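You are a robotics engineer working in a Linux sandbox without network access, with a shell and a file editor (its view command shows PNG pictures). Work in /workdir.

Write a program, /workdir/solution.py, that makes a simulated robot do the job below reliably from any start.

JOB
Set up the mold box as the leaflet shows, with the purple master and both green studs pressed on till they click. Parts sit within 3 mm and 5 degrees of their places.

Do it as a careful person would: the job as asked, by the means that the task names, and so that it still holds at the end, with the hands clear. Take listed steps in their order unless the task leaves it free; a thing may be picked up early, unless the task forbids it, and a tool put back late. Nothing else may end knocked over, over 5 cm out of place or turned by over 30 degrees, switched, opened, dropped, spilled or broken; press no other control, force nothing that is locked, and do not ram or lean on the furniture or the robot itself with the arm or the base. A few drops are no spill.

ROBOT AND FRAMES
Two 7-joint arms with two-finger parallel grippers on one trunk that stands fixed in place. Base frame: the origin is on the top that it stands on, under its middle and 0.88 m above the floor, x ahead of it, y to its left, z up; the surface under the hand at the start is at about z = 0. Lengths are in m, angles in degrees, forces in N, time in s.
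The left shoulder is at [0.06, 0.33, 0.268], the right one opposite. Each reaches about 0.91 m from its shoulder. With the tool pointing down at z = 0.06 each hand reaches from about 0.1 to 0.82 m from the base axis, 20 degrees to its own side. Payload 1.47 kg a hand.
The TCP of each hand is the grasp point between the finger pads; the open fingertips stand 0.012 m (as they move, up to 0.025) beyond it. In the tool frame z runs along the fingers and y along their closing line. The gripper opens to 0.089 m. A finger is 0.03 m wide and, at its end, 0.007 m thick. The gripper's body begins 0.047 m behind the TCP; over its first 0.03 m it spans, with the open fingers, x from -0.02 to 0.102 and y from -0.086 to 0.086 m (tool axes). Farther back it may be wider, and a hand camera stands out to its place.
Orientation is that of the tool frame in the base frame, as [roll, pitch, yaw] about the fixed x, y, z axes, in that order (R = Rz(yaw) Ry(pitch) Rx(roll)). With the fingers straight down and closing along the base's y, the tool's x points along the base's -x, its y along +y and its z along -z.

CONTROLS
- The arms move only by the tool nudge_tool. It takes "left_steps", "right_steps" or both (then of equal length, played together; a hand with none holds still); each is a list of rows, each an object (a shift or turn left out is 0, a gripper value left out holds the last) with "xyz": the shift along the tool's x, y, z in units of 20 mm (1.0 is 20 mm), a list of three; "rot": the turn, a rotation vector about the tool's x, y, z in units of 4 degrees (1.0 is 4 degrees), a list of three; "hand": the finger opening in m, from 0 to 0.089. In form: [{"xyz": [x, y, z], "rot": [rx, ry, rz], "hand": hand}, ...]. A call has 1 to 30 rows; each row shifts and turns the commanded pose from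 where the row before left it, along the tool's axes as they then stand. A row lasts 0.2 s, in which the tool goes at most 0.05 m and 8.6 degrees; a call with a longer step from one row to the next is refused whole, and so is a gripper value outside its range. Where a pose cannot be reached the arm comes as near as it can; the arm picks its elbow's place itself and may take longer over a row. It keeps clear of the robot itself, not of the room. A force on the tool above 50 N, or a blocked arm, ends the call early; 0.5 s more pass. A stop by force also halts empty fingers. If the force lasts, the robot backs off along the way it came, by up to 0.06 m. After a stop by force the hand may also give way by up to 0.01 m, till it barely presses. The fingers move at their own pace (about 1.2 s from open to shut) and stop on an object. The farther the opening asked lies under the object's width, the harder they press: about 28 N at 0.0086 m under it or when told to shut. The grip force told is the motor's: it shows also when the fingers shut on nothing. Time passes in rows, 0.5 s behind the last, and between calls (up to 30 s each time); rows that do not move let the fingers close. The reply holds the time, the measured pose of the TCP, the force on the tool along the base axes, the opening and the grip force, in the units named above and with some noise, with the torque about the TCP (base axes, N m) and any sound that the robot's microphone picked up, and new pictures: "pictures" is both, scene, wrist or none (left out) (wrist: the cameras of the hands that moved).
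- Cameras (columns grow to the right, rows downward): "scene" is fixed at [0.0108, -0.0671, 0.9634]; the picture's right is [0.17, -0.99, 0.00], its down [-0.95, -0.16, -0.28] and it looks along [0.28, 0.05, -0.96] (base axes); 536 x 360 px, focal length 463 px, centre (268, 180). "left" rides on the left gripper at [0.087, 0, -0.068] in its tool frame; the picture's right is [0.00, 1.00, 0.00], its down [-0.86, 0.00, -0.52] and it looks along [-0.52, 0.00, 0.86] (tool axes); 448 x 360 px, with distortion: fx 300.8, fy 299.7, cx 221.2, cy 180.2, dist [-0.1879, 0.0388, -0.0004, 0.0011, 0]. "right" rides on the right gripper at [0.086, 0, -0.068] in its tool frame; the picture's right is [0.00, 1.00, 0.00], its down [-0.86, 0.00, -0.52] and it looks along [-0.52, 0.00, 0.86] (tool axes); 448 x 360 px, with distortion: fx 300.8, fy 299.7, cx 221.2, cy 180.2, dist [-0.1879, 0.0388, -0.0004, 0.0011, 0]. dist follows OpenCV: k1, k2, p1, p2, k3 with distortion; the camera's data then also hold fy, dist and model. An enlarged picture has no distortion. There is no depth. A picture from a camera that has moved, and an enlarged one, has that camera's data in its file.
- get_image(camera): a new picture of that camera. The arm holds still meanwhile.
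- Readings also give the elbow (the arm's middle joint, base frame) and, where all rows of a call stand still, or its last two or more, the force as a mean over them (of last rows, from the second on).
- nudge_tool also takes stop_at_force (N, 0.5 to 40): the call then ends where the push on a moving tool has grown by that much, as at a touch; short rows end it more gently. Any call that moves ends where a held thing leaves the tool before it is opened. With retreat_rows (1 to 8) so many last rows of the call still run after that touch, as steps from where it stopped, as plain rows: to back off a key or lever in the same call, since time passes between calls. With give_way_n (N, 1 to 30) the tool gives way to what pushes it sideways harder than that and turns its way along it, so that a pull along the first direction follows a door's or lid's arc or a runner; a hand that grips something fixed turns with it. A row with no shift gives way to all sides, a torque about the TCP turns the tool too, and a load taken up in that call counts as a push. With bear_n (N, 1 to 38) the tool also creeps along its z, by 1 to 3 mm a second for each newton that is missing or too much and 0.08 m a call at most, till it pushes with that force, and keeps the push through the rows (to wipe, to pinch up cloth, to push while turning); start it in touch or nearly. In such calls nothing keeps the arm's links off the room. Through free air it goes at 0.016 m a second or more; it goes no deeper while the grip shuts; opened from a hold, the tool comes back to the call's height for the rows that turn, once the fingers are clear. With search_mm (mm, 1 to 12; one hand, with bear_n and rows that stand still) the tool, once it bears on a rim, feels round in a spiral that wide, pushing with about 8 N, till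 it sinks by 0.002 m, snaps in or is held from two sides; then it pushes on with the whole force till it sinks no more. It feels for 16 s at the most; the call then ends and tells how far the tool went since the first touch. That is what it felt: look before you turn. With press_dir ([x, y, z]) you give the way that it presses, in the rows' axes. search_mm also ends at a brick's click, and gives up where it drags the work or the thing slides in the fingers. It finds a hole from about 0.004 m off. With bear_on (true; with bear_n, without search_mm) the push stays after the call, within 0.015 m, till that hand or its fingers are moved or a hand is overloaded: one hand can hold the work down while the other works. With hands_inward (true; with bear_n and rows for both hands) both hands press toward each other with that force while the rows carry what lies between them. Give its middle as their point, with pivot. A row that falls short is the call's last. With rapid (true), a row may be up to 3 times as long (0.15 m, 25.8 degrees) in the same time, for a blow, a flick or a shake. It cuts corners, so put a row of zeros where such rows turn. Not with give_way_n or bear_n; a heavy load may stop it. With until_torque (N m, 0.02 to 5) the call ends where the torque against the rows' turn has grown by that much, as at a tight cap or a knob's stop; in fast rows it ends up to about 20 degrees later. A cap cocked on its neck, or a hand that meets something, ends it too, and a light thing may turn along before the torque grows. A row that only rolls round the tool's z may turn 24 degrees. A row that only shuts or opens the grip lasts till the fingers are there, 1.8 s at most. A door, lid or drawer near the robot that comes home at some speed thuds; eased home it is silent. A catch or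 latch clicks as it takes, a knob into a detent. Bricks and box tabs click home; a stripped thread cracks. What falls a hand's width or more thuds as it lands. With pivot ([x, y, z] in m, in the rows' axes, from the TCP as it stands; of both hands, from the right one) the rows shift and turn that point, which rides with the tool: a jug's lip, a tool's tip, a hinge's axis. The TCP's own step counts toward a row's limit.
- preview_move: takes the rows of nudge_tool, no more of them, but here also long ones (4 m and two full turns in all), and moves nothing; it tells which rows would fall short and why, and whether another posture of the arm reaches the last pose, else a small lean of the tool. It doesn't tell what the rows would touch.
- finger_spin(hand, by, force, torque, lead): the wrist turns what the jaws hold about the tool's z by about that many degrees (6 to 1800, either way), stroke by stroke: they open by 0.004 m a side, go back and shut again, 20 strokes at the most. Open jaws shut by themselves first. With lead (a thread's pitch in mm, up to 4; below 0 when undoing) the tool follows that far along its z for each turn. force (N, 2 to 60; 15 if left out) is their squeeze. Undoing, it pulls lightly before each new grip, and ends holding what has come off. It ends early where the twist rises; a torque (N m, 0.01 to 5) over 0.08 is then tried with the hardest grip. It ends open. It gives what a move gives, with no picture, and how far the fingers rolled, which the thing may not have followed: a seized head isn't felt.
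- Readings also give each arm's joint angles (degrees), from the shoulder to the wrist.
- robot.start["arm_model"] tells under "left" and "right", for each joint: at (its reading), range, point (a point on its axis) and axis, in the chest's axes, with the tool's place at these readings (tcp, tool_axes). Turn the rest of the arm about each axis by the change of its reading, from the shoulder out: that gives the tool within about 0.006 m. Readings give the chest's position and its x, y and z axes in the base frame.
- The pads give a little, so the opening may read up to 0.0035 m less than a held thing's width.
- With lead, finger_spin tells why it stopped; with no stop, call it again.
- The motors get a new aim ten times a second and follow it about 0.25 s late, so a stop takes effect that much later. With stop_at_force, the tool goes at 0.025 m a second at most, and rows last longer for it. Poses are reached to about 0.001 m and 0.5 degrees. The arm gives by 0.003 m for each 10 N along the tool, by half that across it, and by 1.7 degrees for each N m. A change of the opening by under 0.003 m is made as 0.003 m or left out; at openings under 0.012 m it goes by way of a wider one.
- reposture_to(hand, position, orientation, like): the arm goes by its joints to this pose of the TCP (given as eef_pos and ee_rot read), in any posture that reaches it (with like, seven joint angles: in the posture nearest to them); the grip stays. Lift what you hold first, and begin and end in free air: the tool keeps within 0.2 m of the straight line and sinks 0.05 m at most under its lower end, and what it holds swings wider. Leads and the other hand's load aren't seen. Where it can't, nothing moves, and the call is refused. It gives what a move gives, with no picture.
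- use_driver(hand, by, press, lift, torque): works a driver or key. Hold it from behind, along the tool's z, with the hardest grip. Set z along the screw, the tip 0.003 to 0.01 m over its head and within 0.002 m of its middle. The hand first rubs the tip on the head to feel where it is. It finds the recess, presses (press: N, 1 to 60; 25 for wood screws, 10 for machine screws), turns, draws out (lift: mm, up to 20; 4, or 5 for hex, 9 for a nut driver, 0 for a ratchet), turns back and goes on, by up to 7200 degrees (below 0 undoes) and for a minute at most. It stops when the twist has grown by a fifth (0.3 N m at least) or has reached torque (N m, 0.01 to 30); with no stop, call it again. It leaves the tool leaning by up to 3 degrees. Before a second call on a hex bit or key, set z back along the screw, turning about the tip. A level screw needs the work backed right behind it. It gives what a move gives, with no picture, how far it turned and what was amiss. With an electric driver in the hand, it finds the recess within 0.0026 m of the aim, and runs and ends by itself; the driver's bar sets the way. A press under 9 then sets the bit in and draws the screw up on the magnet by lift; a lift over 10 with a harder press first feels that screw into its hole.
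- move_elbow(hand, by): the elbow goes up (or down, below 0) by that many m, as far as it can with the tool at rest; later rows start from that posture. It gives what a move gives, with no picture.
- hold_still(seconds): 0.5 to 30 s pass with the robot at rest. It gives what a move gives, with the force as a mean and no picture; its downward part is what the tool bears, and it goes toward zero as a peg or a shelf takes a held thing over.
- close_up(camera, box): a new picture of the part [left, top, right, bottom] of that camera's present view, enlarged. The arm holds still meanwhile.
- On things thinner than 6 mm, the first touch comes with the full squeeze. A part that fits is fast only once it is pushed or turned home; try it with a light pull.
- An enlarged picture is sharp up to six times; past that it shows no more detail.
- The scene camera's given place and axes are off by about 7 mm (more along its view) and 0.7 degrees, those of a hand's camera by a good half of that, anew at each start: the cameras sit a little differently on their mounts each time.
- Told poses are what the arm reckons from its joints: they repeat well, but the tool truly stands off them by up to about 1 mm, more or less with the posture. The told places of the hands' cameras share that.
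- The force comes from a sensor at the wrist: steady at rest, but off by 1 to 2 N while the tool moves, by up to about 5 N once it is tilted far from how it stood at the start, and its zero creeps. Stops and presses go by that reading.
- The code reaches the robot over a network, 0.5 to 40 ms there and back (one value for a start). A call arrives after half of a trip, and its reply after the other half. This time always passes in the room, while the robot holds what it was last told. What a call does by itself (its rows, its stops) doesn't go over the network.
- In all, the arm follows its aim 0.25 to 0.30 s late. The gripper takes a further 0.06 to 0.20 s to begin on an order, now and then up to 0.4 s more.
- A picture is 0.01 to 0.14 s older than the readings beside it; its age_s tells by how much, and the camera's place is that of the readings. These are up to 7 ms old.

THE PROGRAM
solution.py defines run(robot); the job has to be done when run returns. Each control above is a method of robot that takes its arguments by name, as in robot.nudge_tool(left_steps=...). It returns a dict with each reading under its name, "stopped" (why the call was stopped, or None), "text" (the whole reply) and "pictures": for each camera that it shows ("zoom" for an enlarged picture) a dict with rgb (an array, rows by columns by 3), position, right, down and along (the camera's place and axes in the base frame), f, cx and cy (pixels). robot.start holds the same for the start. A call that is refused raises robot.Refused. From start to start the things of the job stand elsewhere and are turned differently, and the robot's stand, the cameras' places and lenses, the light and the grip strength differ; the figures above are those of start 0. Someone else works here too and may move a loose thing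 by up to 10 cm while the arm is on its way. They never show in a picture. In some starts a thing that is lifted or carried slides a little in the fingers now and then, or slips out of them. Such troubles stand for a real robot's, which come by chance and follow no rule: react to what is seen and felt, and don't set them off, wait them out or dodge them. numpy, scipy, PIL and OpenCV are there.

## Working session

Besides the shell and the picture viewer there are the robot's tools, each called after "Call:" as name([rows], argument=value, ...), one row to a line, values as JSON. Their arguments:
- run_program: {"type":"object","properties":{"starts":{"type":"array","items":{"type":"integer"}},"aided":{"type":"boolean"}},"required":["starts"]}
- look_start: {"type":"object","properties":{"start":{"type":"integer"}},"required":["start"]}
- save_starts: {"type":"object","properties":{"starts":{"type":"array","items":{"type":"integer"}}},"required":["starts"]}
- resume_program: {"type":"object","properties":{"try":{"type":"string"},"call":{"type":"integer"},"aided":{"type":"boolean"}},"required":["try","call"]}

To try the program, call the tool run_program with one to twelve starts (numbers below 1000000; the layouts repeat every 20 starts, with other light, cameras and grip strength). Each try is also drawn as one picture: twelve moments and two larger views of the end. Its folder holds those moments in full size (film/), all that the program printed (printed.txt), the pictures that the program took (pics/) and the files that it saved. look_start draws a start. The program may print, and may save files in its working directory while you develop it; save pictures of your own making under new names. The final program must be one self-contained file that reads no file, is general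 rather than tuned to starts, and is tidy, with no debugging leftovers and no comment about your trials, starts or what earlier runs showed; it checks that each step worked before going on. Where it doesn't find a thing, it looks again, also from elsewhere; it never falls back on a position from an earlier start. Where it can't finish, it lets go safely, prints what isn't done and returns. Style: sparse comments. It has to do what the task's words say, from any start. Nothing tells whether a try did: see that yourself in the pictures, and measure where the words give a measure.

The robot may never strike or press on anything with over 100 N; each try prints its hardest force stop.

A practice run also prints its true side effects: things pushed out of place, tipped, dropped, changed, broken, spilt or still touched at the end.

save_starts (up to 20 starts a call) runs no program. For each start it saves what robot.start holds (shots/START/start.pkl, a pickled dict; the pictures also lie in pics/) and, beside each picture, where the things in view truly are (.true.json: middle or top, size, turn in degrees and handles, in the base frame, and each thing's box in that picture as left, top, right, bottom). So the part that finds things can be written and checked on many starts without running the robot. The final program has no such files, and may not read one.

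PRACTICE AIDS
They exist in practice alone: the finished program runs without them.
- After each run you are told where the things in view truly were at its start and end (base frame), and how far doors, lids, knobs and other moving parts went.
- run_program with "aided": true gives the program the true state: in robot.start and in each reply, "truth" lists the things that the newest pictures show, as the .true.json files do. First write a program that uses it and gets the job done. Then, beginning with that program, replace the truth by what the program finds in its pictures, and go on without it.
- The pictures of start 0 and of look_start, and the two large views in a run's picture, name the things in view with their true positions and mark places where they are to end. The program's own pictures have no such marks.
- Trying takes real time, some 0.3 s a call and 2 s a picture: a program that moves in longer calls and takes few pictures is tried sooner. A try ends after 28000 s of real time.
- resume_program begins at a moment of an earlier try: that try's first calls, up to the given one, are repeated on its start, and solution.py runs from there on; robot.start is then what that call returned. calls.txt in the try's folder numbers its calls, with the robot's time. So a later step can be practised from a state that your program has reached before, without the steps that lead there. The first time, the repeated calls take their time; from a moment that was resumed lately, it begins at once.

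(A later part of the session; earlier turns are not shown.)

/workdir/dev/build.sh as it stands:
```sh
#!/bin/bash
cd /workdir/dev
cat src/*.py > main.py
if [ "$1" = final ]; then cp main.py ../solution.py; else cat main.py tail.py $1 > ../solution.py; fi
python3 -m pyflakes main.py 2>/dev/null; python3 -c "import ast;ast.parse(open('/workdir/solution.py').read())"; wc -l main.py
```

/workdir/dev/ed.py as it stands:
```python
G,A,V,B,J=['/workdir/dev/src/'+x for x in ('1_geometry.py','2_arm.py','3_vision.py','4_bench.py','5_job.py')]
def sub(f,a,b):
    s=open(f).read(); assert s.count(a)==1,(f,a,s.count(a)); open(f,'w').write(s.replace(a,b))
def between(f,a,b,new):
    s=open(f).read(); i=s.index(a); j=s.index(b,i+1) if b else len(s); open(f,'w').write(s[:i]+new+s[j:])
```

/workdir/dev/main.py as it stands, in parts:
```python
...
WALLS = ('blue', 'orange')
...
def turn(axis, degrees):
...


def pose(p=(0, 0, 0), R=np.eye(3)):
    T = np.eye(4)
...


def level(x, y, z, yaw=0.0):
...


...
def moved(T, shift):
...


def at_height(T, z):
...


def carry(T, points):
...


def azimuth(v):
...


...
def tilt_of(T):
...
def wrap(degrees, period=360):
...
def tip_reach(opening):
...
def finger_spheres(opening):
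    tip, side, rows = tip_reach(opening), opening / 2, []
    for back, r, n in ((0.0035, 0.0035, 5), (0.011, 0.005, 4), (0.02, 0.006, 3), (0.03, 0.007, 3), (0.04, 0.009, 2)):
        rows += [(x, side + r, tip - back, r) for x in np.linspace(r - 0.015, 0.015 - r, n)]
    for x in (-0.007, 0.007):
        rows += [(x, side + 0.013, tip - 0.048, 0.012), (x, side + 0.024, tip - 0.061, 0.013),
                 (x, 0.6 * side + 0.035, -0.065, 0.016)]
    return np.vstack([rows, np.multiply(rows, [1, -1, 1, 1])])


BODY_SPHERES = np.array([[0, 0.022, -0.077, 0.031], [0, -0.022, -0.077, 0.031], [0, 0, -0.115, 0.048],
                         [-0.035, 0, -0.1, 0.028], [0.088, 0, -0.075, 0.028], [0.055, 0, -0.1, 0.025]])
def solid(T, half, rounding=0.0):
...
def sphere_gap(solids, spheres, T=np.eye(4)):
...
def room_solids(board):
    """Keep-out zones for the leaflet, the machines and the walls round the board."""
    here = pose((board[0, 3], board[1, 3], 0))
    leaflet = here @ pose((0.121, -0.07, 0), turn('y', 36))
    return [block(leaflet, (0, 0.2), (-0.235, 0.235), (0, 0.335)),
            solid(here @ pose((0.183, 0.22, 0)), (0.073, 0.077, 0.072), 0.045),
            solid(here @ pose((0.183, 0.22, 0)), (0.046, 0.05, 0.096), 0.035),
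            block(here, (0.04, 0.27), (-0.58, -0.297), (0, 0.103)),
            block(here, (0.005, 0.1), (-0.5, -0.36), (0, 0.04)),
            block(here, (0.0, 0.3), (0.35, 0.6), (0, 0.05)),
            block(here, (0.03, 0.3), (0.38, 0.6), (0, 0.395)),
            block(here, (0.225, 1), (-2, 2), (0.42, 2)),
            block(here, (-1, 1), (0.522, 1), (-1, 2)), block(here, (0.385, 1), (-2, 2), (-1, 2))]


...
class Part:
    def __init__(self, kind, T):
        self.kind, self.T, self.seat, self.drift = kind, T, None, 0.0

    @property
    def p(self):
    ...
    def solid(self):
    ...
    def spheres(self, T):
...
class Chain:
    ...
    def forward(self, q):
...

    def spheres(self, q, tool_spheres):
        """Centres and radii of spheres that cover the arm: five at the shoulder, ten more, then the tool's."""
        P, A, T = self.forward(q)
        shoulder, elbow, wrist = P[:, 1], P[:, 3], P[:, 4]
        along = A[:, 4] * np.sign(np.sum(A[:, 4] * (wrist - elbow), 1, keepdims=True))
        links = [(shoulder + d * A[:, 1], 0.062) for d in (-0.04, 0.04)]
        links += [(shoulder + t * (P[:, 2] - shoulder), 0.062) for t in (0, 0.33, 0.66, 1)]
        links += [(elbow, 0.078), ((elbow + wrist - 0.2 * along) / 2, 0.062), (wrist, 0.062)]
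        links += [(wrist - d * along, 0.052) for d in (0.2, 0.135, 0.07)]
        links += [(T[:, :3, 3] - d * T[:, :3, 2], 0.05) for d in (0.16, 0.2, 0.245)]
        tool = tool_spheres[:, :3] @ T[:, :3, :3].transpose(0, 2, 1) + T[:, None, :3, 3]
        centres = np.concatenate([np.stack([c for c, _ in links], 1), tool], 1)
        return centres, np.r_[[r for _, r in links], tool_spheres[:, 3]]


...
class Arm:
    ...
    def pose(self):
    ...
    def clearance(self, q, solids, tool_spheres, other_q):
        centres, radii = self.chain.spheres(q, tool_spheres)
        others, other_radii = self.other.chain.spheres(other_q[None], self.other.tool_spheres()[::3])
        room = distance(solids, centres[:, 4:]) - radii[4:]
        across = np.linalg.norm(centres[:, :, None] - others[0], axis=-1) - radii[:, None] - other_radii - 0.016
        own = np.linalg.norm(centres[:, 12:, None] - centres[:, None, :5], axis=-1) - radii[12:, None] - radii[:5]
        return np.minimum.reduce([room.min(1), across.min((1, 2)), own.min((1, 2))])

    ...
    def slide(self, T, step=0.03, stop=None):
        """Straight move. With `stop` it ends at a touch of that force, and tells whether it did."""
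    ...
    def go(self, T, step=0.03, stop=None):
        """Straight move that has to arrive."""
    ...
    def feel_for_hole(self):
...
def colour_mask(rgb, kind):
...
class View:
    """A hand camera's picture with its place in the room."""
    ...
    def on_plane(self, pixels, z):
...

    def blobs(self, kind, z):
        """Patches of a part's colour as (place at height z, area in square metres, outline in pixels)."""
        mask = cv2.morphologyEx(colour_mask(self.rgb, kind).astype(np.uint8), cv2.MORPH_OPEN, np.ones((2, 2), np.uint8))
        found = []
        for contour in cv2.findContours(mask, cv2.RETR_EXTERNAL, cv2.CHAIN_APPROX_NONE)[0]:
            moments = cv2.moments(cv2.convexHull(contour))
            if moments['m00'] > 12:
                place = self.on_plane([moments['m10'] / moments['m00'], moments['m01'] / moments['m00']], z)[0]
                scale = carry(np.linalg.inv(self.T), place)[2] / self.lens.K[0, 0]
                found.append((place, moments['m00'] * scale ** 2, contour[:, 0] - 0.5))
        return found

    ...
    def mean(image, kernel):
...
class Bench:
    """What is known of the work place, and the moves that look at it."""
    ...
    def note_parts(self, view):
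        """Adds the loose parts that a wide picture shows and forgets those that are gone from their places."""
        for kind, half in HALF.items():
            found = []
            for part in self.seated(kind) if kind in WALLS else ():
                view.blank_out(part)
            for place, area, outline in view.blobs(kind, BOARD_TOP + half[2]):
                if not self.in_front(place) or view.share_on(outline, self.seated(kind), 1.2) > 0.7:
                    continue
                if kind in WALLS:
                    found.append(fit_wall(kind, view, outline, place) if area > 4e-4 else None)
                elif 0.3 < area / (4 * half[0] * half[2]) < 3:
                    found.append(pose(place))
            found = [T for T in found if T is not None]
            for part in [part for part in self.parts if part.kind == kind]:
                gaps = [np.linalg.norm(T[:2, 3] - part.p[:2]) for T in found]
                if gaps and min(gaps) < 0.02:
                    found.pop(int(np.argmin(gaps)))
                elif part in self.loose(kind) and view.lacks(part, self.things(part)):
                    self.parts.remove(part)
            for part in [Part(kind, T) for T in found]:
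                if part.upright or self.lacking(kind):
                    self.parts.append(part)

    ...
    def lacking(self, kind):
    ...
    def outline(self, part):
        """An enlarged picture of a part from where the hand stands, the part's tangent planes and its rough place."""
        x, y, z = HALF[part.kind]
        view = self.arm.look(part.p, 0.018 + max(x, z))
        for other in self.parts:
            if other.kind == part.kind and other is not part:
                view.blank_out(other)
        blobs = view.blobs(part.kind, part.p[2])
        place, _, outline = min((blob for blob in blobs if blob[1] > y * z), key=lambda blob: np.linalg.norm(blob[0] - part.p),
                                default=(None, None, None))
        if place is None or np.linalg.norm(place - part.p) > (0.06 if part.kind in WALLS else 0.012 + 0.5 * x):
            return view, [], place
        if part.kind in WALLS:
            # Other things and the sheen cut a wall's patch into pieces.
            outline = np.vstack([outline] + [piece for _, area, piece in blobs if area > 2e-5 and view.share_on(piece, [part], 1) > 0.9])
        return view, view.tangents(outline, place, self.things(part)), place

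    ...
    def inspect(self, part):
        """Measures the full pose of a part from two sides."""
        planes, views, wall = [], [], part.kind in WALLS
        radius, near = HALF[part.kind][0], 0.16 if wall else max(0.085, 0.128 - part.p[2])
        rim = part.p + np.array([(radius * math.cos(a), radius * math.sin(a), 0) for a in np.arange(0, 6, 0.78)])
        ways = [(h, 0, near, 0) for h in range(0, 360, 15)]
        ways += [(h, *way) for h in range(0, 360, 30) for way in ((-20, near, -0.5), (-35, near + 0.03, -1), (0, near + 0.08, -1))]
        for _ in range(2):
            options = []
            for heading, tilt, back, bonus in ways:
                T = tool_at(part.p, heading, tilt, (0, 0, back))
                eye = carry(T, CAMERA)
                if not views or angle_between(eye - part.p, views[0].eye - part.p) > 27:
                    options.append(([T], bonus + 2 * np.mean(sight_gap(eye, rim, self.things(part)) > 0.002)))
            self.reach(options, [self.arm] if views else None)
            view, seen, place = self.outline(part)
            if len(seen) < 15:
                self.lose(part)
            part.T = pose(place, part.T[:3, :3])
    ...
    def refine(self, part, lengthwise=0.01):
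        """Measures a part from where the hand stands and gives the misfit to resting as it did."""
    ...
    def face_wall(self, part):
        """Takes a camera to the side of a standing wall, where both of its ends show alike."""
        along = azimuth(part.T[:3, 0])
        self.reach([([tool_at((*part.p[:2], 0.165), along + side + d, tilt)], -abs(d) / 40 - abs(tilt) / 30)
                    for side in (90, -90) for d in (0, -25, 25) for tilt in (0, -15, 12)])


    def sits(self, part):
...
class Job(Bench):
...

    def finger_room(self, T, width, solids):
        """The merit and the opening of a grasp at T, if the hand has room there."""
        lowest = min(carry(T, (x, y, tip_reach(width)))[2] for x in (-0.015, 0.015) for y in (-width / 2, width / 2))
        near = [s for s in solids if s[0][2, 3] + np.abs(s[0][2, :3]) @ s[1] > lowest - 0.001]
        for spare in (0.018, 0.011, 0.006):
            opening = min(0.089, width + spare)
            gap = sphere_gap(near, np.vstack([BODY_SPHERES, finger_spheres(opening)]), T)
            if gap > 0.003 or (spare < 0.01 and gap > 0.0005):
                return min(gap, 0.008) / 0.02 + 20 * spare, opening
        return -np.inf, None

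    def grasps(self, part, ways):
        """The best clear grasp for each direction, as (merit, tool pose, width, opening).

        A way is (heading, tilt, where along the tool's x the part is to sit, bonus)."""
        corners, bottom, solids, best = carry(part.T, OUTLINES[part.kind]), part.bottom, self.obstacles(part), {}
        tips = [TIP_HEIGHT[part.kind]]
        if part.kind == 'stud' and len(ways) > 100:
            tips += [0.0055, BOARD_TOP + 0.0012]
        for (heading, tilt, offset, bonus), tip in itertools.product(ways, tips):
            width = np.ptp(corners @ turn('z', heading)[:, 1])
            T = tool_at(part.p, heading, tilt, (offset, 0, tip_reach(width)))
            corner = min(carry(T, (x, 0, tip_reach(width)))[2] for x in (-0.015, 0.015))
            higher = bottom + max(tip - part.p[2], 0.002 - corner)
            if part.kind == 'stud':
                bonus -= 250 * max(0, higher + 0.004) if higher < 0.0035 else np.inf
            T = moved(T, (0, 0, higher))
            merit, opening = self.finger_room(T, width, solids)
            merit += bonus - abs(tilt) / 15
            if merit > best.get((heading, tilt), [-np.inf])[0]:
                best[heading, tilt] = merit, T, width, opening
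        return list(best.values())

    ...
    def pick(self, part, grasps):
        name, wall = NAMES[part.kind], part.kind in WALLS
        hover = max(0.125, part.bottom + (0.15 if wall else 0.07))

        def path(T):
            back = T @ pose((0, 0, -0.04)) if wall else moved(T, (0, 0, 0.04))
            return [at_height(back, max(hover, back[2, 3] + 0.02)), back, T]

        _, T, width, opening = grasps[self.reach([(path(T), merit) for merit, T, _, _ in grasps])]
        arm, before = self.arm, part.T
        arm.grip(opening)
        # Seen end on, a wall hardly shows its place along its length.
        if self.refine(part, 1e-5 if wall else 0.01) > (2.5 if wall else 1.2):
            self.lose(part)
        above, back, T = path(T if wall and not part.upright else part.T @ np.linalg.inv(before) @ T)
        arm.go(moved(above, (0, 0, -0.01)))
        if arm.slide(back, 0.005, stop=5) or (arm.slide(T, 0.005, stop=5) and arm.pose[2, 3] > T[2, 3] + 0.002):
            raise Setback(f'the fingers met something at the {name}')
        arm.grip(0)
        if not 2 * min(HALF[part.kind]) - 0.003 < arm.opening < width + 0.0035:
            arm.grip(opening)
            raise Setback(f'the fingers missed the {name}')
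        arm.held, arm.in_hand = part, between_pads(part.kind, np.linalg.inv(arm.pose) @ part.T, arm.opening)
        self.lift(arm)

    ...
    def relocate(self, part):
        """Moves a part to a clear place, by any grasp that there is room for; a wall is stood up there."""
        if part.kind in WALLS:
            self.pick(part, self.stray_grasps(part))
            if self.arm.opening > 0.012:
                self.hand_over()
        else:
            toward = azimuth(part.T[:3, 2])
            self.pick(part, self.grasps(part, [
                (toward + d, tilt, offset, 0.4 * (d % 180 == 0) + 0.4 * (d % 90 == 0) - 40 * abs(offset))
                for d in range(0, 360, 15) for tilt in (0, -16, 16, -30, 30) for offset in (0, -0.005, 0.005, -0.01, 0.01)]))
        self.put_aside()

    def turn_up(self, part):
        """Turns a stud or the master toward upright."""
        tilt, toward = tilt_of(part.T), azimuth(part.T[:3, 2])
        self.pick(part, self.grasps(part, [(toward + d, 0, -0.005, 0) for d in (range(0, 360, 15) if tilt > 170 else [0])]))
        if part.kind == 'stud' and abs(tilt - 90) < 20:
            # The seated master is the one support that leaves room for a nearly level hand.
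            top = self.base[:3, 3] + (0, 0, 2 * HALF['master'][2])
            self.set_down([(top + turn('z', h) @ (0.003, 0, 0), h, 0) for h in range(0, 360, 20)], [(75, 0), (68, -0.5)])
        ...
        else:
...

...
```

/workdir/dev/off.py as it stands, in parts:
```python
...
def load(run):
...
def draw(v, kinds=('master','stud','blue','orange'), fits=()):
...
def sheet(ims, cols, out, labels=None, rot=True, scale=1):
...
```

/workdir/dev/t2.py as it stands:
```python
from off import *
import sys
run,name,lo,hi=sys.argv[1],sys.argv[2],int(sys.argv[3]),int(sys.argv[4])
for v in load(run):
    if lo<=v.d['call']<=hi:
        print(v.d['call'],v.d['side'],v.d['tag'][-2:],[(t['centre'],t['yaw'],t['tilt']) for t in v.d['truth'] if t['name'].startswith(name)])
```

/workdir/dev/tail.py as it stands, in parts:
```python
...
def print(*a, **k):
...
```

```bash
cd /workdir/runs; grep -h -B1 -A1 "since the first touch" 01[6-9]*/log.txt 020*/log.txt | grep -v "^--" | cut -c1-140 | head -30; echo; grep -v "stopped in row\|shade" 020_start3/log.txt | grep -B3 "met some" | cut -c1-150; echo;  grep -v "stopped in row\|shade" 020_start18/log.txt | sed -n '/STEP.*orange/,$p' | cut -c1-150 | head -50
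```

```text
      #108 touch 5 at [0.3 0.  9.9]
      #109 nudge_tool ['the left tool went since the first touch: [-0.001, 0.0008, -0.0065]', 'heard: snap', 'stopped in row 3 (left hand): 
  let go #109 [0.2478 0.1423 0.0542] part [0.2502 0.1399 0.0353] head -47 q [ 87. -26. -51. 168. -38.  35.  24.]
      #169 touch 5 at [ 0.4 -0.   9.5]
      #170 nudge_tool ['the right tool went since the first touch: [-0.0005, -0.0002, -0.0054]', 'heard: snap', 'stopped in row 3 (right han
  let go #170 [ 0.3279 -0.0377  0.0546] part [ 0.326  -0.0357  0.036 ] head 135 q [ 19.   6.  28. 144.  -5.  31. -84.]
      #127 touch 5 at [-0.1 -0.2  9.9]
      #128 nudge_tool ['the left tool went since the first touch: [-0.0003, 0.0012, -0.0063]', 'heard: snap', 'stopped in row 3 (left hand):
  let go #128 [0.2474 0.1427 0.0543] part [0.2498 0.1402 0.0356] head -47 q [ 57. -20. -15. 170. -10.  29.   5.]
      #112 touch 5 at [0.3 0.2 9.5]
      #113 nudge_tool ['the left tool went since the first touch: [-0.0002, 0.0003, -0.0053]', 'heard: snap', 'stopped in row 3 (left hand):
  let go #113 [0.3285 0.0514 0.0548] part [0.3273 0.0491 0.0362] head 62 q [ 41.   4.   5. 146.  -0.  30. 108.]
      #96 touch 5 at [ 0.4 -0.3 10.1]
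      #97 nudge_tool ['the right tool went since the first touch: [0.0, 0.0003, 0.0005]', 'stopped in row 3 (right hand): it sank and bears 
  let go #97 [ 0.2326 -0.0996  0.065 ] part [ 0.2331 -0.0993  0.0426] head 30 q [ 35. -17.  20. 165.  12.  32.  15.]
      #140 touch 5 at [0.3 0.4 8.8]
      #141 nudge_tool ['the right tool went since the first touch: [-0.0013, -0.0004, -0.0055]', 'heard: snap', 'stopped in row 3 (right han
  let go #141 [ 0.2075 -0.0691  0.0543] part [ 0.2096 -0.0715  0.0355] head 129 q [  -3.  -29.   72.  160.   47.   39. -102.]
      #124 touch 5 at [ 0.2 -0.6 11.1]
      #125 nudge_tool ['the right tool went since the first touch: [-0.0008, -0.0014, -0.0057]', 'stopped in row 3 (right hand): it sank and
  let go #125 [ 0.1834 -0.1013  0.0644] part [ 0.1837 -0.1014  0.0425] head 120 q [ 15. -36.  58. 168.  46.  43. -90.]
      #189 touch 5 at [-0.2 -0.1 10. ]
      #190 nudge_tool ['the left tool went since the first touch: [-0.0008, 0.0009, -0.0051]', 'stopped in row 3 (left hand): it sank and be
  let go #190 [ 0.1471 -0.1201  0.0556] part [ 0.1502 -0.1184  0.0372] head -148 q [ 45.  17.  34. 131. -17.  36. -57.]
      #69 touch 5 at [ 0.4 -0.  10.5]
      #70 nudge_tool ['the left tool went since the first touch: [-0.0046, 0.0025, 0.0003]', 'stopped in row 3 (left hand): it sank and bear
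  let go #70 [ 0.2943 -0.0077  0.0646] part [ 0.2951 -0.008   0.0425] head -180 q [  24.    6.   31.  142.   -6.   32. -120.]
      #126 touch 5 at [ 1.1 -0.6  9.8]
      #127 nudge_tool ['the left tool went since the first touch: [0.0001, 0.0003, -0.0053]', 'heard: snap', 'stopped in row 3 (left hand): 
  let go #127 [0.233  0.0571 0.0547] part [0.2317 0.0541 0.0359] head -114 q [ 26.  -9.  34. 158.  10.  29. -64.]

  inspect 0.29 left stud [0.2257 0.3226 0.016 ] tilt 90 az -87 | err [-0.3 -1.4 -0. ] true [0.226, 0.324, 0.016] yaw -177 tilt 90
  refine 0.30 n48 stud [0.2264 0.3236 0.016 ] tilt 90 az -87 | err [ 0.4 -0.4 -0. ] true [0.226, 0.324, 0.016] yaw -177 tilt 90
      #99 touch 5 at [-0.4  0.3  2.4]
Setback: the fingers met something at the stud
  inspect 0.17 right stud [0.2267 0.3237 0.016 ] tilt 90 az -87 | err [ 0.7 -0.3 -0. ] true [0.226, 0.324, 0.016] yaw -177 tilt 90
  refine 0.28 n48 stud [0.2263 0.3238 0.016 ] tilt 90 az -87 | err [ 0.3 -0.2 -0. ] true [0.226, 0.324, 0.016] yaw -177 tilt 90
      #113 touch 5 at [ 0.1 -0.6  8.8]
Setback: the fingers met something at the stud
  inspect 0.18 right stud [0.2265 0.3237 0.016 ] tilt 90 az -87 | err [ 0.5 -0.3 -0. ] true [0.226, 0.324, 0.016] yaw -177 tilt 90
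  refine 0.29 n48 stud [0.2265 0.3236 0.016 ] tilt 90 az -87 | err [ 0.5 -0.4 -0. ] true [0.226, 0.324, 0.016] yaw -177 tilt 90
      #127 touch 5 at [ 0.2 -0.1  9. ]
Setback: the fingers met something at the stud

STEP #301 advance ['orange'] t=453 cpu=19
  refine 0.40 n48 blue [ 0.321  -0.0225  0.0483] tilt 0 az -163 | err [ 1.  -0.5  0.3] true [0.32, -0.022, 0.048] yaw 17 tilt 0
  seated True drift -0.2 [3] blue [ 0.3208 -0.0216  0.0483] tilt 0 az -163 | err [0.8 0.4 0.3] true [0.32, -0.022, 0.048] yaw 17 tilt 0
  refine 0.16 n31 blue [0.2971 0.0525 0.0483] tilt 0 az -162 | err [ 1.1 -2.5  0.3] true [0.296, 0.055, 0.048] yaw 17 tilt 0
  seated True drift 1.0 [3] blue [0.2965 0.0546 0.0483] tilt 0 az -163 | err [ 0.5 -0.4  0.3] true [0.296, 0.055, 0.048] yaw 17 tilt 0
  refine 1.19 n48 orange [ 0.3012 -0.2069  0.036 ] tilt 0 az -180 | err [ 2.2 -1.9 -0. ] true [0.299, -0.205, 0.036] yaw 0 tilt 0
  refine 2.48 n48 orange [ 0.3012 -0.2063  0.036 ] tilt 0 az -179 | err [ 2.2 -1.3 -0. ] true [0.299, -0.205, 0.036] yaw 0 tilt 0
  picked #320 right head 0 w 0.0061 in_hand [0.0003 0.     0.028 ] q [-20. -50.  44. 158.  36.  66.  -4.]
  base True [0.3081 0.0169 0.0275] 107.4 0.06 [3] err [0.1 0.9 0.5] true [0.308, 0.016, 0.022] yaw 17 tilt 0
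  HELD orange true-exp(tool) [-2.5  0.1 -0.1] tilt 0 exp 0 w 0.0061 gf 27.1
      #328 touch 3 at [0.7 0.6 6.6]
      #331 touch 7 at [ 0.3  0.7 40.4]
      #333 touch 7 at [ 0.2  1.1 14.6]
      #335 touch 7 at [ 0.3  1.  14.5]
      #337 touch 7 at [ 0.4  1.1 14.5]
      #339 touch 7 at [ 0.2  0.9 14.1]
      #341 touch 7 at [ 0.6  0.5 14.4]
      #343 touch 7 at [ 0.4  0.7 14.3]
      #345 touch 7 at [ 0.3  1.2 14.4]
      #347 touch 7 at [ 0.1  0.4 14.2]
      #351 touch 7 at [-0.3  1.4 10.4]
      #353 touch 7 at [0.9 1.8 5.2]
  let go #353 [0.269  0.0059 0.0763] part [0.269  0.0063 0.0483] head 107 q [ 20.   2.  38. 144.  -2.  34. -48.]
STEP #354 advance ['orange'] t=517 cpu=20
  refine 0.27 n48 orange [0.2714 0.0029 0.0485] tilt 0 az 107 | err [ 1.4 -1.1  0.5] true [0.27, 0.004, 0.048] yaw 107 tilt 0
  seated True drift 0.0 [3] orange [0.2703 0.0044 0.0485] tilt 0 az 107 | err [0.3 0.4 0.5] true [0.27, 0.004, 0.048] yaw 107 tilt 0
  refine 1.19 n48 orange [ 0.2989 -0.2675  0.036 ] tilt 0 az 180 | err [-0.1 -2.5 -0. ] true [0.299, -0.265, 0.036] yaw 0 tilt 0
  refine 0.66 n48 orange [ 0.2989 -0.2652  0.036 ] tilt 0 az -179 | err [-0.1 -0.2 -0. ] true [0.299, -0.265, 0.036] yaw 0 tilt 0
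  picked #370 right head 1 w 0.0061 in_hand [-0.0001 -0.      0.0275] q [ -7. -46.  22. 164.  18.  61.  -1.]
  base True [0.3085 0.0158 0.0273] 107.3 0.01 [2] err [ 0.5 -0.2  0.3] true [0.308, 0.016, 0.022] yaw 17 tilt 0
  HELD orange true-exp(tool) [ 0.2  0.4 -0.5] tilt 0 exp 0 w 0.0061 gf 27.4
      #378 touch 3 at [-0.1  0.   6.9]
      #383 touch 7 at [ 0.2 -0.3  4.5]
  let go #383 [0.3468 0.0276 0.0752] part [0.3469 0.0274 0.0477] head 107 q [ 17.  14.  34. 130. -13.  39. -47.]
STEP #384 advance [] t=556 cpu=20
  refine 0.27 n48 orange [0.2722 0.003  0.0486] tilt 0 az 108 | err [ 2.2 -1.   0.6] true [0.27, 0.004, 0.048] yaw 107 tilt 1
  seated True drift 0.0 [2] orange [0.2706 0.0043 0.0486] tilt 0 az 107 | err [0.6 0.3 0.6] true [0.27, 0.004, 0.048] yaw 107 tilt 1
  refine 0.15 n42 orange [0.3478 0.0279 0.0486] tilt 0 az 107 | err [0.8 0.9 0.6] true [0.347, 0.027, 0.048] yaw 107 tilt 0
  seated True drift 0.0 [2] orange [0.347  0.0282 0.0486] tilt 0 az 107 | err [-0.   1.2  0.6] true [0.347, 0.027, 0.048] yaw 107 tilt 0
The mold box is set up.
END calls 391 views 66 cpu 21
```

```bash
cd /workdir/dev; cat > t5.py <<'EOF'
from off import *
ims=[];lab=[]
for v in load('020_start18'):
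    if (305<v.d['call']<=320 or 357<v.d['call']<=370) and 'refine' in v.d['tag']:
        t=[level(*t['centre'],t['yaw']) for t in v.d['truth'] if t['name']=='orange wall']
        ims.append(draw(v,('orange',),[('orange',T) for T in t]));lab.append(v.d['call'])
for v in load('020_start3'):
    if (88<v.d['call']<=99) and 'outline' in v.d['tag']:
        ims.append(draw(v,('stud',),[]));lab.append(v.d['call'])
sheet(ims[:4]+ims[-2:],3,'/workdir/v/a.png',lab[:4]+lab[-2:])
EOF
python3 t5.py; sed -n '/^9[6-9] /p;/^11[23] /p' ../runs/020_start3/moves.txt | cut -c1-150; grep survey ../runs/020_start3/log.txt | cut -c1-60; python3 t2.py 020_start3 blue 88 92
```

```text
97 nudge_tool right [0.2262, 0.3288, 0.1141] [-179.9, 0.1, 92.6] [60.8, 52.6, 26.9, 61.7, -22.3, 70.4, -6.8] [0.2, 0.0, -0.2] 0.0252 (1, None) None
98 nudge_tool right [0.2263, 0.329, 0.0769] [-179.9, 0.0, 92.6] [60.7, 54.8, 26.1, 64.0, -23.1, 66.0, -6.2] [0.1, -0.2, -0.2] 0.0252 (8, 5) None
99 nudge_tool right [0.2258, 0.3289, 0.039] [-179.9, 0.0, 92.5] [61.1, 57.7, 25.2, 65.1, -24.0, 62.0, -5.6] [0.0, -0.4, 1.1] 0.0252 (8, 5) stopped in 
112 nudge_tool right [0.2261, 0.3238, 0.077] [-179.8, 0.1, 92.6] [61.9, 52.9, 23.0, 66.4, -20.0, 64.6, -7.4] [0.2, -0.1, 0.3] 0.0199 (8, 5) None
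113 nudge_tool right [0.2264, 0.3232, 0.0454] [-179.8, 0.2, 92.6] [62.1, 55.4, 22.3, 67.3, -20.7, 61.4, -7.0] [-0.2, -1.1, 1.4] 0.0199 (8, 5) stopped 
survey board [0.2575 0.0436] 2.0 base [0.2076 0.0522 0.027 ]
88 left ['inspect', 'outline'] [([0.228, 0.3, 0.036], 2.0, 0), ([0.23, 0.24, 0.036], 2.0, 0)]
```

View /workdir/v/a.png

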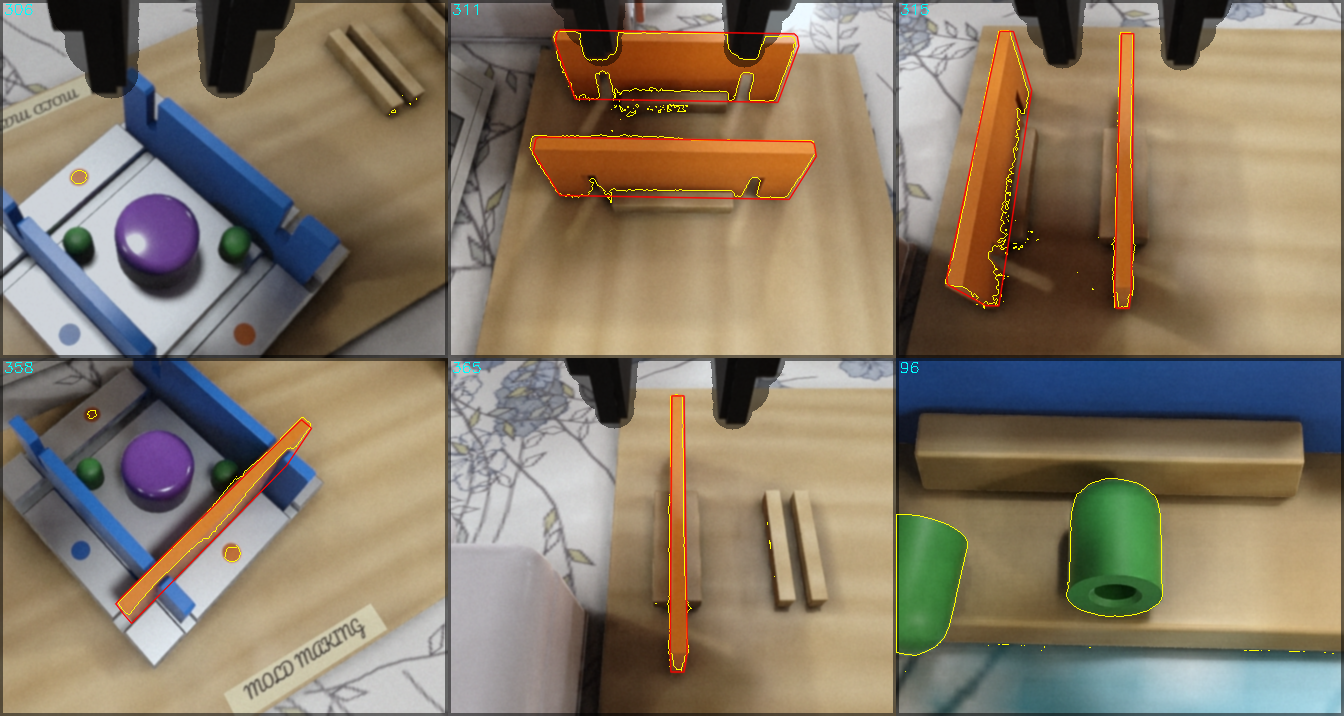

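```bash
cd /workdir/dev; cat > t8.py <<'EOF'
from off import *
import main, sys
cases=[]
for run in sorted(glob.glob('/workdir/runs/019*')+glob.glob('/workdir/runs/020*')+glob.glob('/workdir/runs/017*')):
    try: vs=load(run.split('/')[-1])
    except Exception: continue
    for v in vs:
        tag=v.d['tag']
        if 'refine' in tag and 'sits' not in tag and 'dist' not in v.d['pic'] or ('refine' in tag and 'sits' not in tag and not np.any(v.d['pic'].get('dist'))):
            c=v.on_plane([[224,180]],0.036)[0]
            ps=[(np.linalg.norm(T[:3,3]-c),k,T) for k,T,s in v.d['parts'] if s is None]
            d,k,T=min(ps,key=lambda x:x[0])
            if k in WALLS and tilt_of(T)<10:
                t=min([t for t in v.d['truth'] if t['name']==k+' wall'],key=lambda t:np.linalg.norm(t['centre']-T[:3,3]))
                if t['tilt']<3: cases.append((run[-11:],v,k,T,t,'pick' in tag))
print(len(cases))
import copy,types
def ev(K):
    def blobs(self,kind,z):
        mask=cv2.morphologyEx(colour_mask(self.rgb,kind).astype(np.uint8),cv2.MORPH_OPEN,K); found=[]
        off=0.5 if len(K)%2==0 else 0
        for contour in cv2.findContours(mask,cv2.RETR_EXTERNAL,cv2.CHAIN_APPROX_NONE)[0]:
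            m=cv2.moments(cv2.convexHull(contour))
            if m['m00']>12:
                place=self.on_plane([m['m10']/m['m00'],m['m01']/m['m00']],z)[0]
                found.append((place,m['m00']*(carry(np.linalg.inv(self.T),place)[2]/self.lens.K[0,0])**2,contour[:,0]-off*2 if 0 else contour[:,0]-off))
        return found
    View.blobs=blobs; res=[]
    for run,v,k,T,t,pick in cases:
        j=Bench.__new__(Bench); j.parts=[]; j.cleats=[]; j.base=v.d['base']; j.arms=[]
        for kk,TT,s in v.d['parts']:
            p=Part(kk,TT); p.seat=s; j.parts.append(p)
            if TT is T: part=p
            if kk in WALLS and s is None: j.cleats.append(solid(at_height(TT,0.01),(0.031,0.0095,0.01)))
        w=copy.copy(v); w.rgb=v.rgb.copy(); w.free=v.free.copy(); j.arm=types.SimpleNamespace(look=lambda *a:w)
        m=j.refine(part,1e-5 if pick else 0.01); e=turn('z',-t['yaw'])@(part.p-t['centre'])*1000
        res.append((pick,k=='orange',m,e[0],e[1],wrap(azimuth(part.T[:3,0])-t['yaw'],180)))
    r=np.array(res)
    for pick in (0,1):
        for o in (0,1):
            s=r[(r[:,0]==pick)&(r[:,1]==o)][:,2:]; print('  pick',pick,'orange',o,len(s),'rms',np.sqrt((s**2).mean(0)).round(2),'max',np.abs(s).max(0).round(2))
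for name,K in (('2',np.ones((2,2),np.uint8)),('disc5',cv2.getStructuringElement(cv2.MORPH_ELLIPSE,(5,5))),('disc7',cv2.getStructuringElement(cv2.MORPH_ELLIPSE,(7,7)))):
    print(name); ev(K)
EOF
python3 t8.py
```

```text
162
2
  pick 0 orange 0 42 rms [0.16 0.91 0.79 0.31] max [0.7  1.78 1.99 0.6 ]
  pick 0 orange 1 50 rms [  inf 27.73  1.69  1.31] max [  inf 79.72  4.72  4.81]
  pick 1 orange 0 36 rms [ inf 1.03 0.82 0.4 ] max [ inf 1.78 1.88 1.12]
  pick 1 orange 1 34 rms [1.6  0.87 1.03 0.76] max [2.48 2.22 3.03 1.8 ]
disc5
  pick 0 orange 0 42 rms [0.16 0.82 0.78 0.32] max [0.64 1.72 1.74 0.66]
  pick 0 orange 1 50 rms [  inf 27.73  1.53  1.29] max [  inf 79.72  4.72  4.81]
  pick 1 orange 0 36 rms [ inf 1.03 0.7  0.43] max [ inf 1.78 1.6  1.1 ]
  pick 1 orange 1 34 rms [1.32 0.88 0.86 0.61] max [2.44 2.24 2.4  1.68]
disc7
  pick 0 orange 0 42 rms [0.18 0.82 0.78 0.32] max [0.64 1.72 1.74 0.66]
  pick 0 orange 1 50 rms [  inf 27.73  1.5   1.3 ] max [  inf 79.72  4.72  4.81]
  pick 1 orange 0 36 rms [ inf 1.03 0.75 0.43] max [ inf 1.78 1.81 1.12]
  pick 1 orange 1 34 rms [1.23 0.87 0.77 0.57] max [2.52 2.21 2.43 1.37]
```

```bash
cd /workdir/dev; python3 - <<'EOF'
s=open('t8.py').read()
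s=s.replace("d,k,T=min(ps,key=lambda x:x[0])","d,k,T=min(ps,key=lambda x:x[0]) if 'pick' in tag else min([p for p in ps if p[1]==min(ps,key=lambda x:x[0])[1]],key=lambda x:np.linalg.norm(x[2][:3,3]-v.d['base'][:3,3]))")
s=s.replace("res.append((pick","v.fit=part.T; v.m=m; v.e=e; res.append((pick")
s=s.replace("'rms',np.sqrt((s**2).mean(0)).round(2),'max',np.abs(s).max(0).round(2)","'p50',np.percentile(np.abs(s).clip(0,99),50,axis=0).round(2),'p90',np.percentile(np.abs(s).clip(0,99),90,axis=0).round(2),'max',np.abs(s).max(0).round(2)")
s=s[:s.index("for name,K")]+'''
ev(np.ones((2,2),np.uint8)); print(); ev(cv2.getStructuringElement(cv2.MORPH_ELLIPSE,(7,7)))
w=sorted(cases,key=lambda c:-min(c[1].m,9)*(1 if c[5] else 2))[:12]
sheet([draw(c[1],(c[2],),[(c[2],c[1].fit)]) for c in w],4,'/workdir/v/a.png',['%s %d %.1f %s'%(c[0],c[1].d['call'],c[1].m,c[1].e[:2].round(1)) for c in w],scale=0.8)
'''
open('t8.py','w').write(s)
EOF
python3 t8.py
```

```text
162
  pick 0 orange 0 42 p50 [0.08 0.57 0.44 0.28] p90 [0.2  1.55 1.36 0.48] max [0.7  1.78 1.99 0.6 ]
  pick 0 orange 1 50 p50 [0.97 0.78 1.14 0.36] p90 [99.   69.29  2.53  2.27] max [  inf 79.72  4.72  4.81]
  pick 1 orange 0 36 p50 [0.38 0.7  0.49 0.24] p90 [2.31 1.58 1.33 0.66] max [ inf 1.78 1.88 1.12]
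  pick 1 orange 1 34 p50 [1.66 0.41 0.6  0.53] p90 [2.25 1.49 1.34 1.17] max [2.48 2.22 3.03 1.8 ]

  pick 0 orange 0 42 p50 [0.1  0.43 0.56 0.25] p90 [0.25 1.39 1.29 0.54] max [0.64 1.72 1.74 0.66]
  pick 0 orange 1 50 p50 [0.83 0.88 0.62 0.36] p90 [99.   69.29  2.6   2.27] max [  inf 79.72  4.72  4.81]
  pick 1 orange 0 36 p50 [0.77 0.7  0.49 0.25] p90 [1.98 1.58 1.31 0.69] max [ inf 1.78 1.81 1.12]
  pick 1 orange 1 34 p50 [1.04 0.41 0.48 0.42] p90 [1.82 1.49 1.17 0.85] max [2.52 2.21 2.43 1.37]
```

View /workdir/v/a.png

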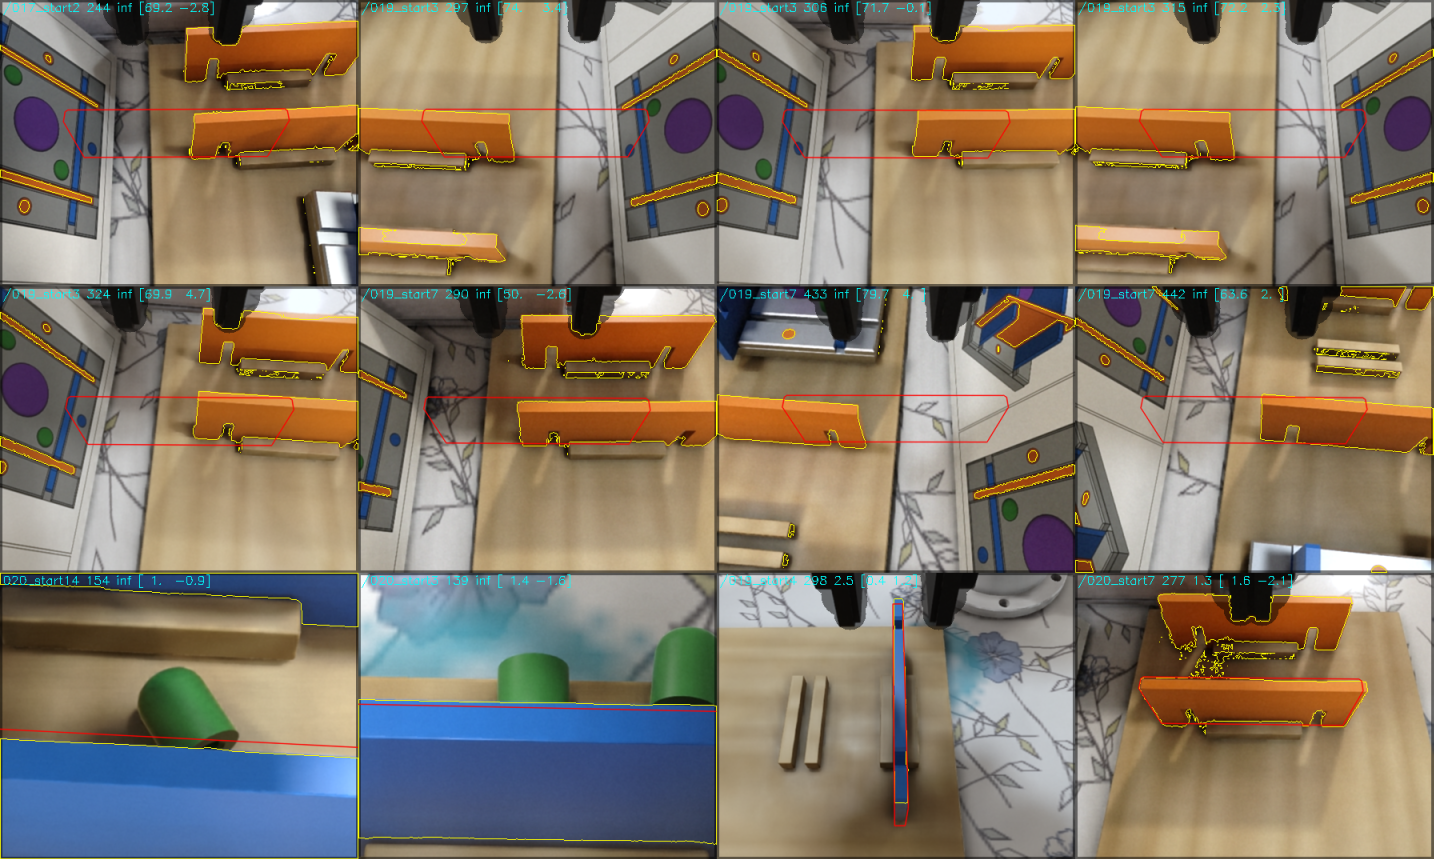

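```bash
cd /workdir/dev; cp -r src src_020; cat > e1.py <<'EOF'
from ed import *
sub(G,"turn('y', 36))","turn('y', 29))")
sub(G,"(-0.235, 0.235), (0, 0.335))","(-0.235, 0.235), (0, 0.32))")
sub(G,"""    for x in (-0.007, 0.007):
""","""    rows += [(x, side + y, tip - 0.001, 0.001) for x in (-0.014, 0.014) for y in (0.001, 0.006)]
    for x in (-0.007, 0.007):
""")
sub(G,"""        self.kind, self.T, self.seat, self.drift = kind, T, None, 0.0
""","""        self.kind, self.T, self.seat, self.drift = kind, T, None, 0.0
        self.failed_grasps = []
""")
between(A,"    def spheres(self, q, tool_spheres):","        tool = tool_spheres",'''    def spheres(self, q, tool_spheres):
        """Centres and radii of spheres that cover the arm: five at the shoulder, thirteen to the wrist, then the hand's."""
        P, A, T = self.forward(q)
        shoulder, elbow, wrist = P[:, 1], P[:, 3], P[:, 4]
        along = A[:, 4] * np.sign(np.sum(A[:, 4] * (wrist - elbow), 1, keepdims=True))
        links = [(shoulder + d * A[:, 1], 0.062) for d in (-0.04, 0.04)]
        links += [(shoulder + t * (P[:, 2] - shoulder), 0.062) for t in (0, 0.33, 0.66, 1)]
        for side in (-1, 1):
            links += [(elbow + side * 0.05 * A[:, 3], 0.068), (wrist - 0.27 * along + side * 0.05 * A[:, 3], 0.062)]
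            links += [(wrist - 0.08 * along + side * 0.045 * A[:, 5], 0.044), (wrist + side * 0.04 * A[:, 5], 0.052)]
        links += [(wrist - d * along, 0.052) for d in (0.25, 0.2, 0.15, 0)]
        links += [(T[:, :3, 3] - d * T[:, :3, 2], 0.05) for d in (0.16, 0.2, 0.245)]
''')
sub(A,"- other_radii - 0.016","- other_radii - 0.01")
sub(A,"own = np.linalg.norm(centres[:, 12:, None] - centres[:, None, :5], axis=-1) - radii[12:, None] - radii[:5]",
      "own = np.linalg.norm(centres[:, 18:, None] - centres[:, None, :5], axis=-1) - radii[18:, None] - radii[:5]")
sub(V,"def blobs(self, kind, z):","def blobs(self, kind, z, grain=3):")
sub(V,"""        mask = cv2.morphologyEx(colour_mask(self.rgb, kind).astype(np.uint8), cv2.MORPH_OPEN, np.ones((2, 2), np.uint8))
""","""        speck = cv2.getStructuringElement(cv2.MORPH_ELLIPSE, (grain, grain))
        mask = cv2.morphologyEx(colour_mask(self.rgb, kind).astype(np.uint8), cv2.MORPH_OPEN, speck)
""")
sub(V,"contour[:, 0] - 0.5))","contour[:, 0]))")
sub(B,"blobs = view.blobs(part.kind, part.p[2])","blobs = view.blobs(part.kind, part.p[2], 5)")
sub(B,"""                if gaps and min(gaps) < 0.02:
                    found.pop(int(np.argmin(gaps)))
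""","""                if gaps and min(gaps) < 0.02:
                    T = found.pop(int(np.argmin(gaps)))
                    if kind in WALLS and part.seat is None and not part.upright and tilt_of(T) < 1:
                        part.T = T
""")
sub(B,"if part.upright or self.lacking(kind):","if part.upright or (self.cleats and self.lacking(kind)):")
sub(B,"""for side in (90, -90) for d in (0, -25, 25) for tilt in (0, -15, 12)])

""","""for side in (90, -90) for d in (0, -25, 25) for tilt in (0, -15, 12)])
""")
between(J,"    def finger_room(","    def grasps(",'''    def finger_room(self, part, T, width, solids, least):
        """The merit and the opening of a grasp at T, if the hand has at least so much room there."""
        if all(np.abs(T[:3, :3] - R).max() > 0.1 for R in part.failed_grasps):
            lowest = min(carry(T, (x, y, tip_reach(width)))[2] for x in (-0.015, 0.015) for y in (-width / 2, width / 2))
            near = [s for s in solids if s[0][2, 3] + np.abs(s[0][2, :3]) @ s[1] > lowest - 0.001]
            for spare, needed in ((0.018, 0.004), (0.011, 0.003), (0.006, least)):
                opening = min(0.089, width + spare)
                gap = sphere_gap(near, np.vstack([BODY_SPHERES, finger_spheres(opening)]), T)
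                if gap > needed:
                    return min(gap, 0.006) / 0.006 + 30 * spare, opening
        return -np.inf, None

''')
sub(J,"def grasps(self, part, ways):","def grasps(self, part, ways, least=0.002):")
sub(J,"""            merit, opening = self.finger_room(T, width, solids)
            merit += bonus""","""            merit, opening = self.finger_room(part, T, width, solids, least)
            merit += bonus""")
sub(J,"""                merit, opening = self.finger_room(T, width, solids)
                if opening""","""                merit, opening = self.finger_room(part, T, width, solids, 0)
                if opening""")
sub(J,"for offset in (0, -0.005, 0.005, -0.01, 0.01)]))","for offset in (0, -0.005, 0.005, -0.01, 0.01)], 0))")
sub(J,"> (2.5 if wall else 1.2):","> (4 if wall else 1.2):")
sub(J,"""        arm.go(moved(above, (0, 0, -0.01)))
""","""        arm.go(moved(above, (0, 0, -0.01)))
        part.failed_grasps.append(T[:3, :3])
""")
sub(J,"""        arm.held, arm.in_hand = part, between""","""        part.failed_grasps.clear()
        arm.held, arm.in_hand = part, between""")
sub(J,"[(toward + d, 0, -0.005, 0) for d in (range(0, 360, 15) if tilt > 170 else [0])]))",
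 "[(toward + d, 0, offset, 60 * offset) for offset in (-0.005, -0.008)\n                                           for d in (range(0, 360, 15) if tilt > 170 else [0])]))")
sub(J,"""        for _ in range(2):
            if borne and 0.0035 < arm.pose[2, 3] - T[2, 3] < 0.018:
                arm.feel_for_hole()
""","""        for push in (lambda: arm.slide(moved(T, (0, 0, -0.004)), 0.0015, stop=9), arm.feel_for_hole, arm.feel_for_hole):
            if borne and 0.0035 < arm.pose[2, 3] - T[2, 3] < 0.018:
                push()
""")
EOF
python3 e1.py && ./build.sh && cat sim.py | head -70
```

```text
1619 main.py
from fake import *
import traceback,time
_slide=slide
def slide2(self,T,step=0.03,stop=None):
    up={2.5:0.03,3:0.007,7:0.005}.get(stop,0.004 if step==0.0015 else 0)
    _slide(self,moved(T,(0,0,up))); return bool(up)
def grip2(self,w):
    if not w:
        j=self.job; p=min(j.parts,key=lambda p:np.linalg.norm(p.p-self.aim[:3,3]-0.02*self.aim[:3,2]))
        w=2*HALF[p.kind][1] if np.linalg.norm(p.p-self.aim[:3,3])<0.06 else 0.008
        if p.kind in WALLS and not p.upright: w=0.054
        if self.other.held: w=0.006
    self.link.readings=dict(self.link.readings); self.link.readings[self.side+'_grip_width']=w
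Arm.slide,Arm.grip=slide2,grip2
class V:
    def shows_inverted(s,p): return -1
def outline(self,part): main.TRUE=part.T; v=V(); v.eye=carry(self.arm.aim,CAMERA); return v,np.zeros((20,5)),part.p
Bench.outline=outline; main.fit_free=lambda *a:(main.TRUE,0); Arm.preview=lambda s,p:None
Bench.refine=lambda s,p,*a:0.1; Bench.note_base=lambda *a:{}; Arm.look=lambda *a:None; Bench.measure_base=lambda s:True
def press(self,part): self.lift(self.arm)
Job.press_home=press
LOG=[]
_lg=Job.let_go
def lg(self,spare):
    p=self.arm.held; _lg(self,spare); LOG.append(p.kind[0]+self.arm.side[0].upper())
Job.let_go=lg
_sd=Job.set_down
def sd(self,*a):
    p=self.arm.held; _sd(self,*a)
    if p.kind not in WALLS:
        t=tilt_of(p.T); t=0 if t<40 else 90 if t<140 else 180
        b=p.bottom; p.T=pose(p.p,turn('yz',(t,azimuth(p.T[:3,2])))); p.T=moved(p.T,(0,0,b-p.bottom))
Job.set_down=sd
def whole(j):
    LOG.clear()
    for a in j.arms: a.job=j
    j.arm=j.arms[1]
    try:
        j.base_seen=True
        for _ in range(20):
            if j.advance(): break
        j.park(j.arm); return 'ok '+' '.join(LOG)
    except (Setback,GiveUp) as e:
        tb=traceback.extract_tb(e.__traceback__); f=e.__traceback__; part=None
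        while f: part=f.tb_frame.f_locals.get('part',part); f=f.tb_next
        return 'FAIL %s %s %s %s'%(' '.join(LOG),e,[t.name for t in tb[1:]],part and (part.kind,part.p.round(3),round(tilt_of(part.T)),round(azimuth(part.T[:3,2]))))
def one(n): return n,whole(make(n))
if __name__=='__main__':
    from multiprocessing import Pool
    for r in Pool(2).imap(one,[int(a) for a in sys.argv[1:]] or range(20)): print(*r)
```

```bash
cd /workdir/dev; time OMP_NUM_THREADS=1 python3 sim.py
```

```text
0 ok mR sR sR sR sR bR bR oR oR
1 ok mR sR sL sR sR sL bR bL oR oR
2 ok sR mR sR sR sR sR sR bL bL oR oR
3 ok mL sR sR sL sR sR sR bR bR oR oR
4 ok sR mL mL sL sL sR sR sR sR bL bR oR oR
5 ok mR sR sR sL sL sL sL bR bL oR oR
6 ok mR sR sR sR sL sR sR bR bR oR oR
7 ok mR sR sR sR sR sR bR bR oR oR
8 ok mR mR sR sR sL sL bL bR oR oR
9 ok mL sL sL sR sR sL bL bL oR oR
10 ok mR mR sR sL sR sR sR bR bL oR oR
11 ok mR sR sR sL sL sL bR bL oR oR
12 ok mL sL sR sR sR sR bR bR oR oR
13 ok mR sR sL sR sL bR bR oR oL
14 ok mL mL sL sL sR sR sL bR bL oR oR
15 ok mL sL sR sL sR bR bR oR oR
16 ok mL sL sL sR sR sL bR bR oR oR
17 ok mR sL sL sR sL bR bL oR oR
18 ok mL sL sL sL sL sR sR bR bR oR oR
19 ok mR sR sR sR sR sR sR bR bR oR oR
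real	2m21.407s
user	3m52.268s
sys	0m5.399s
```

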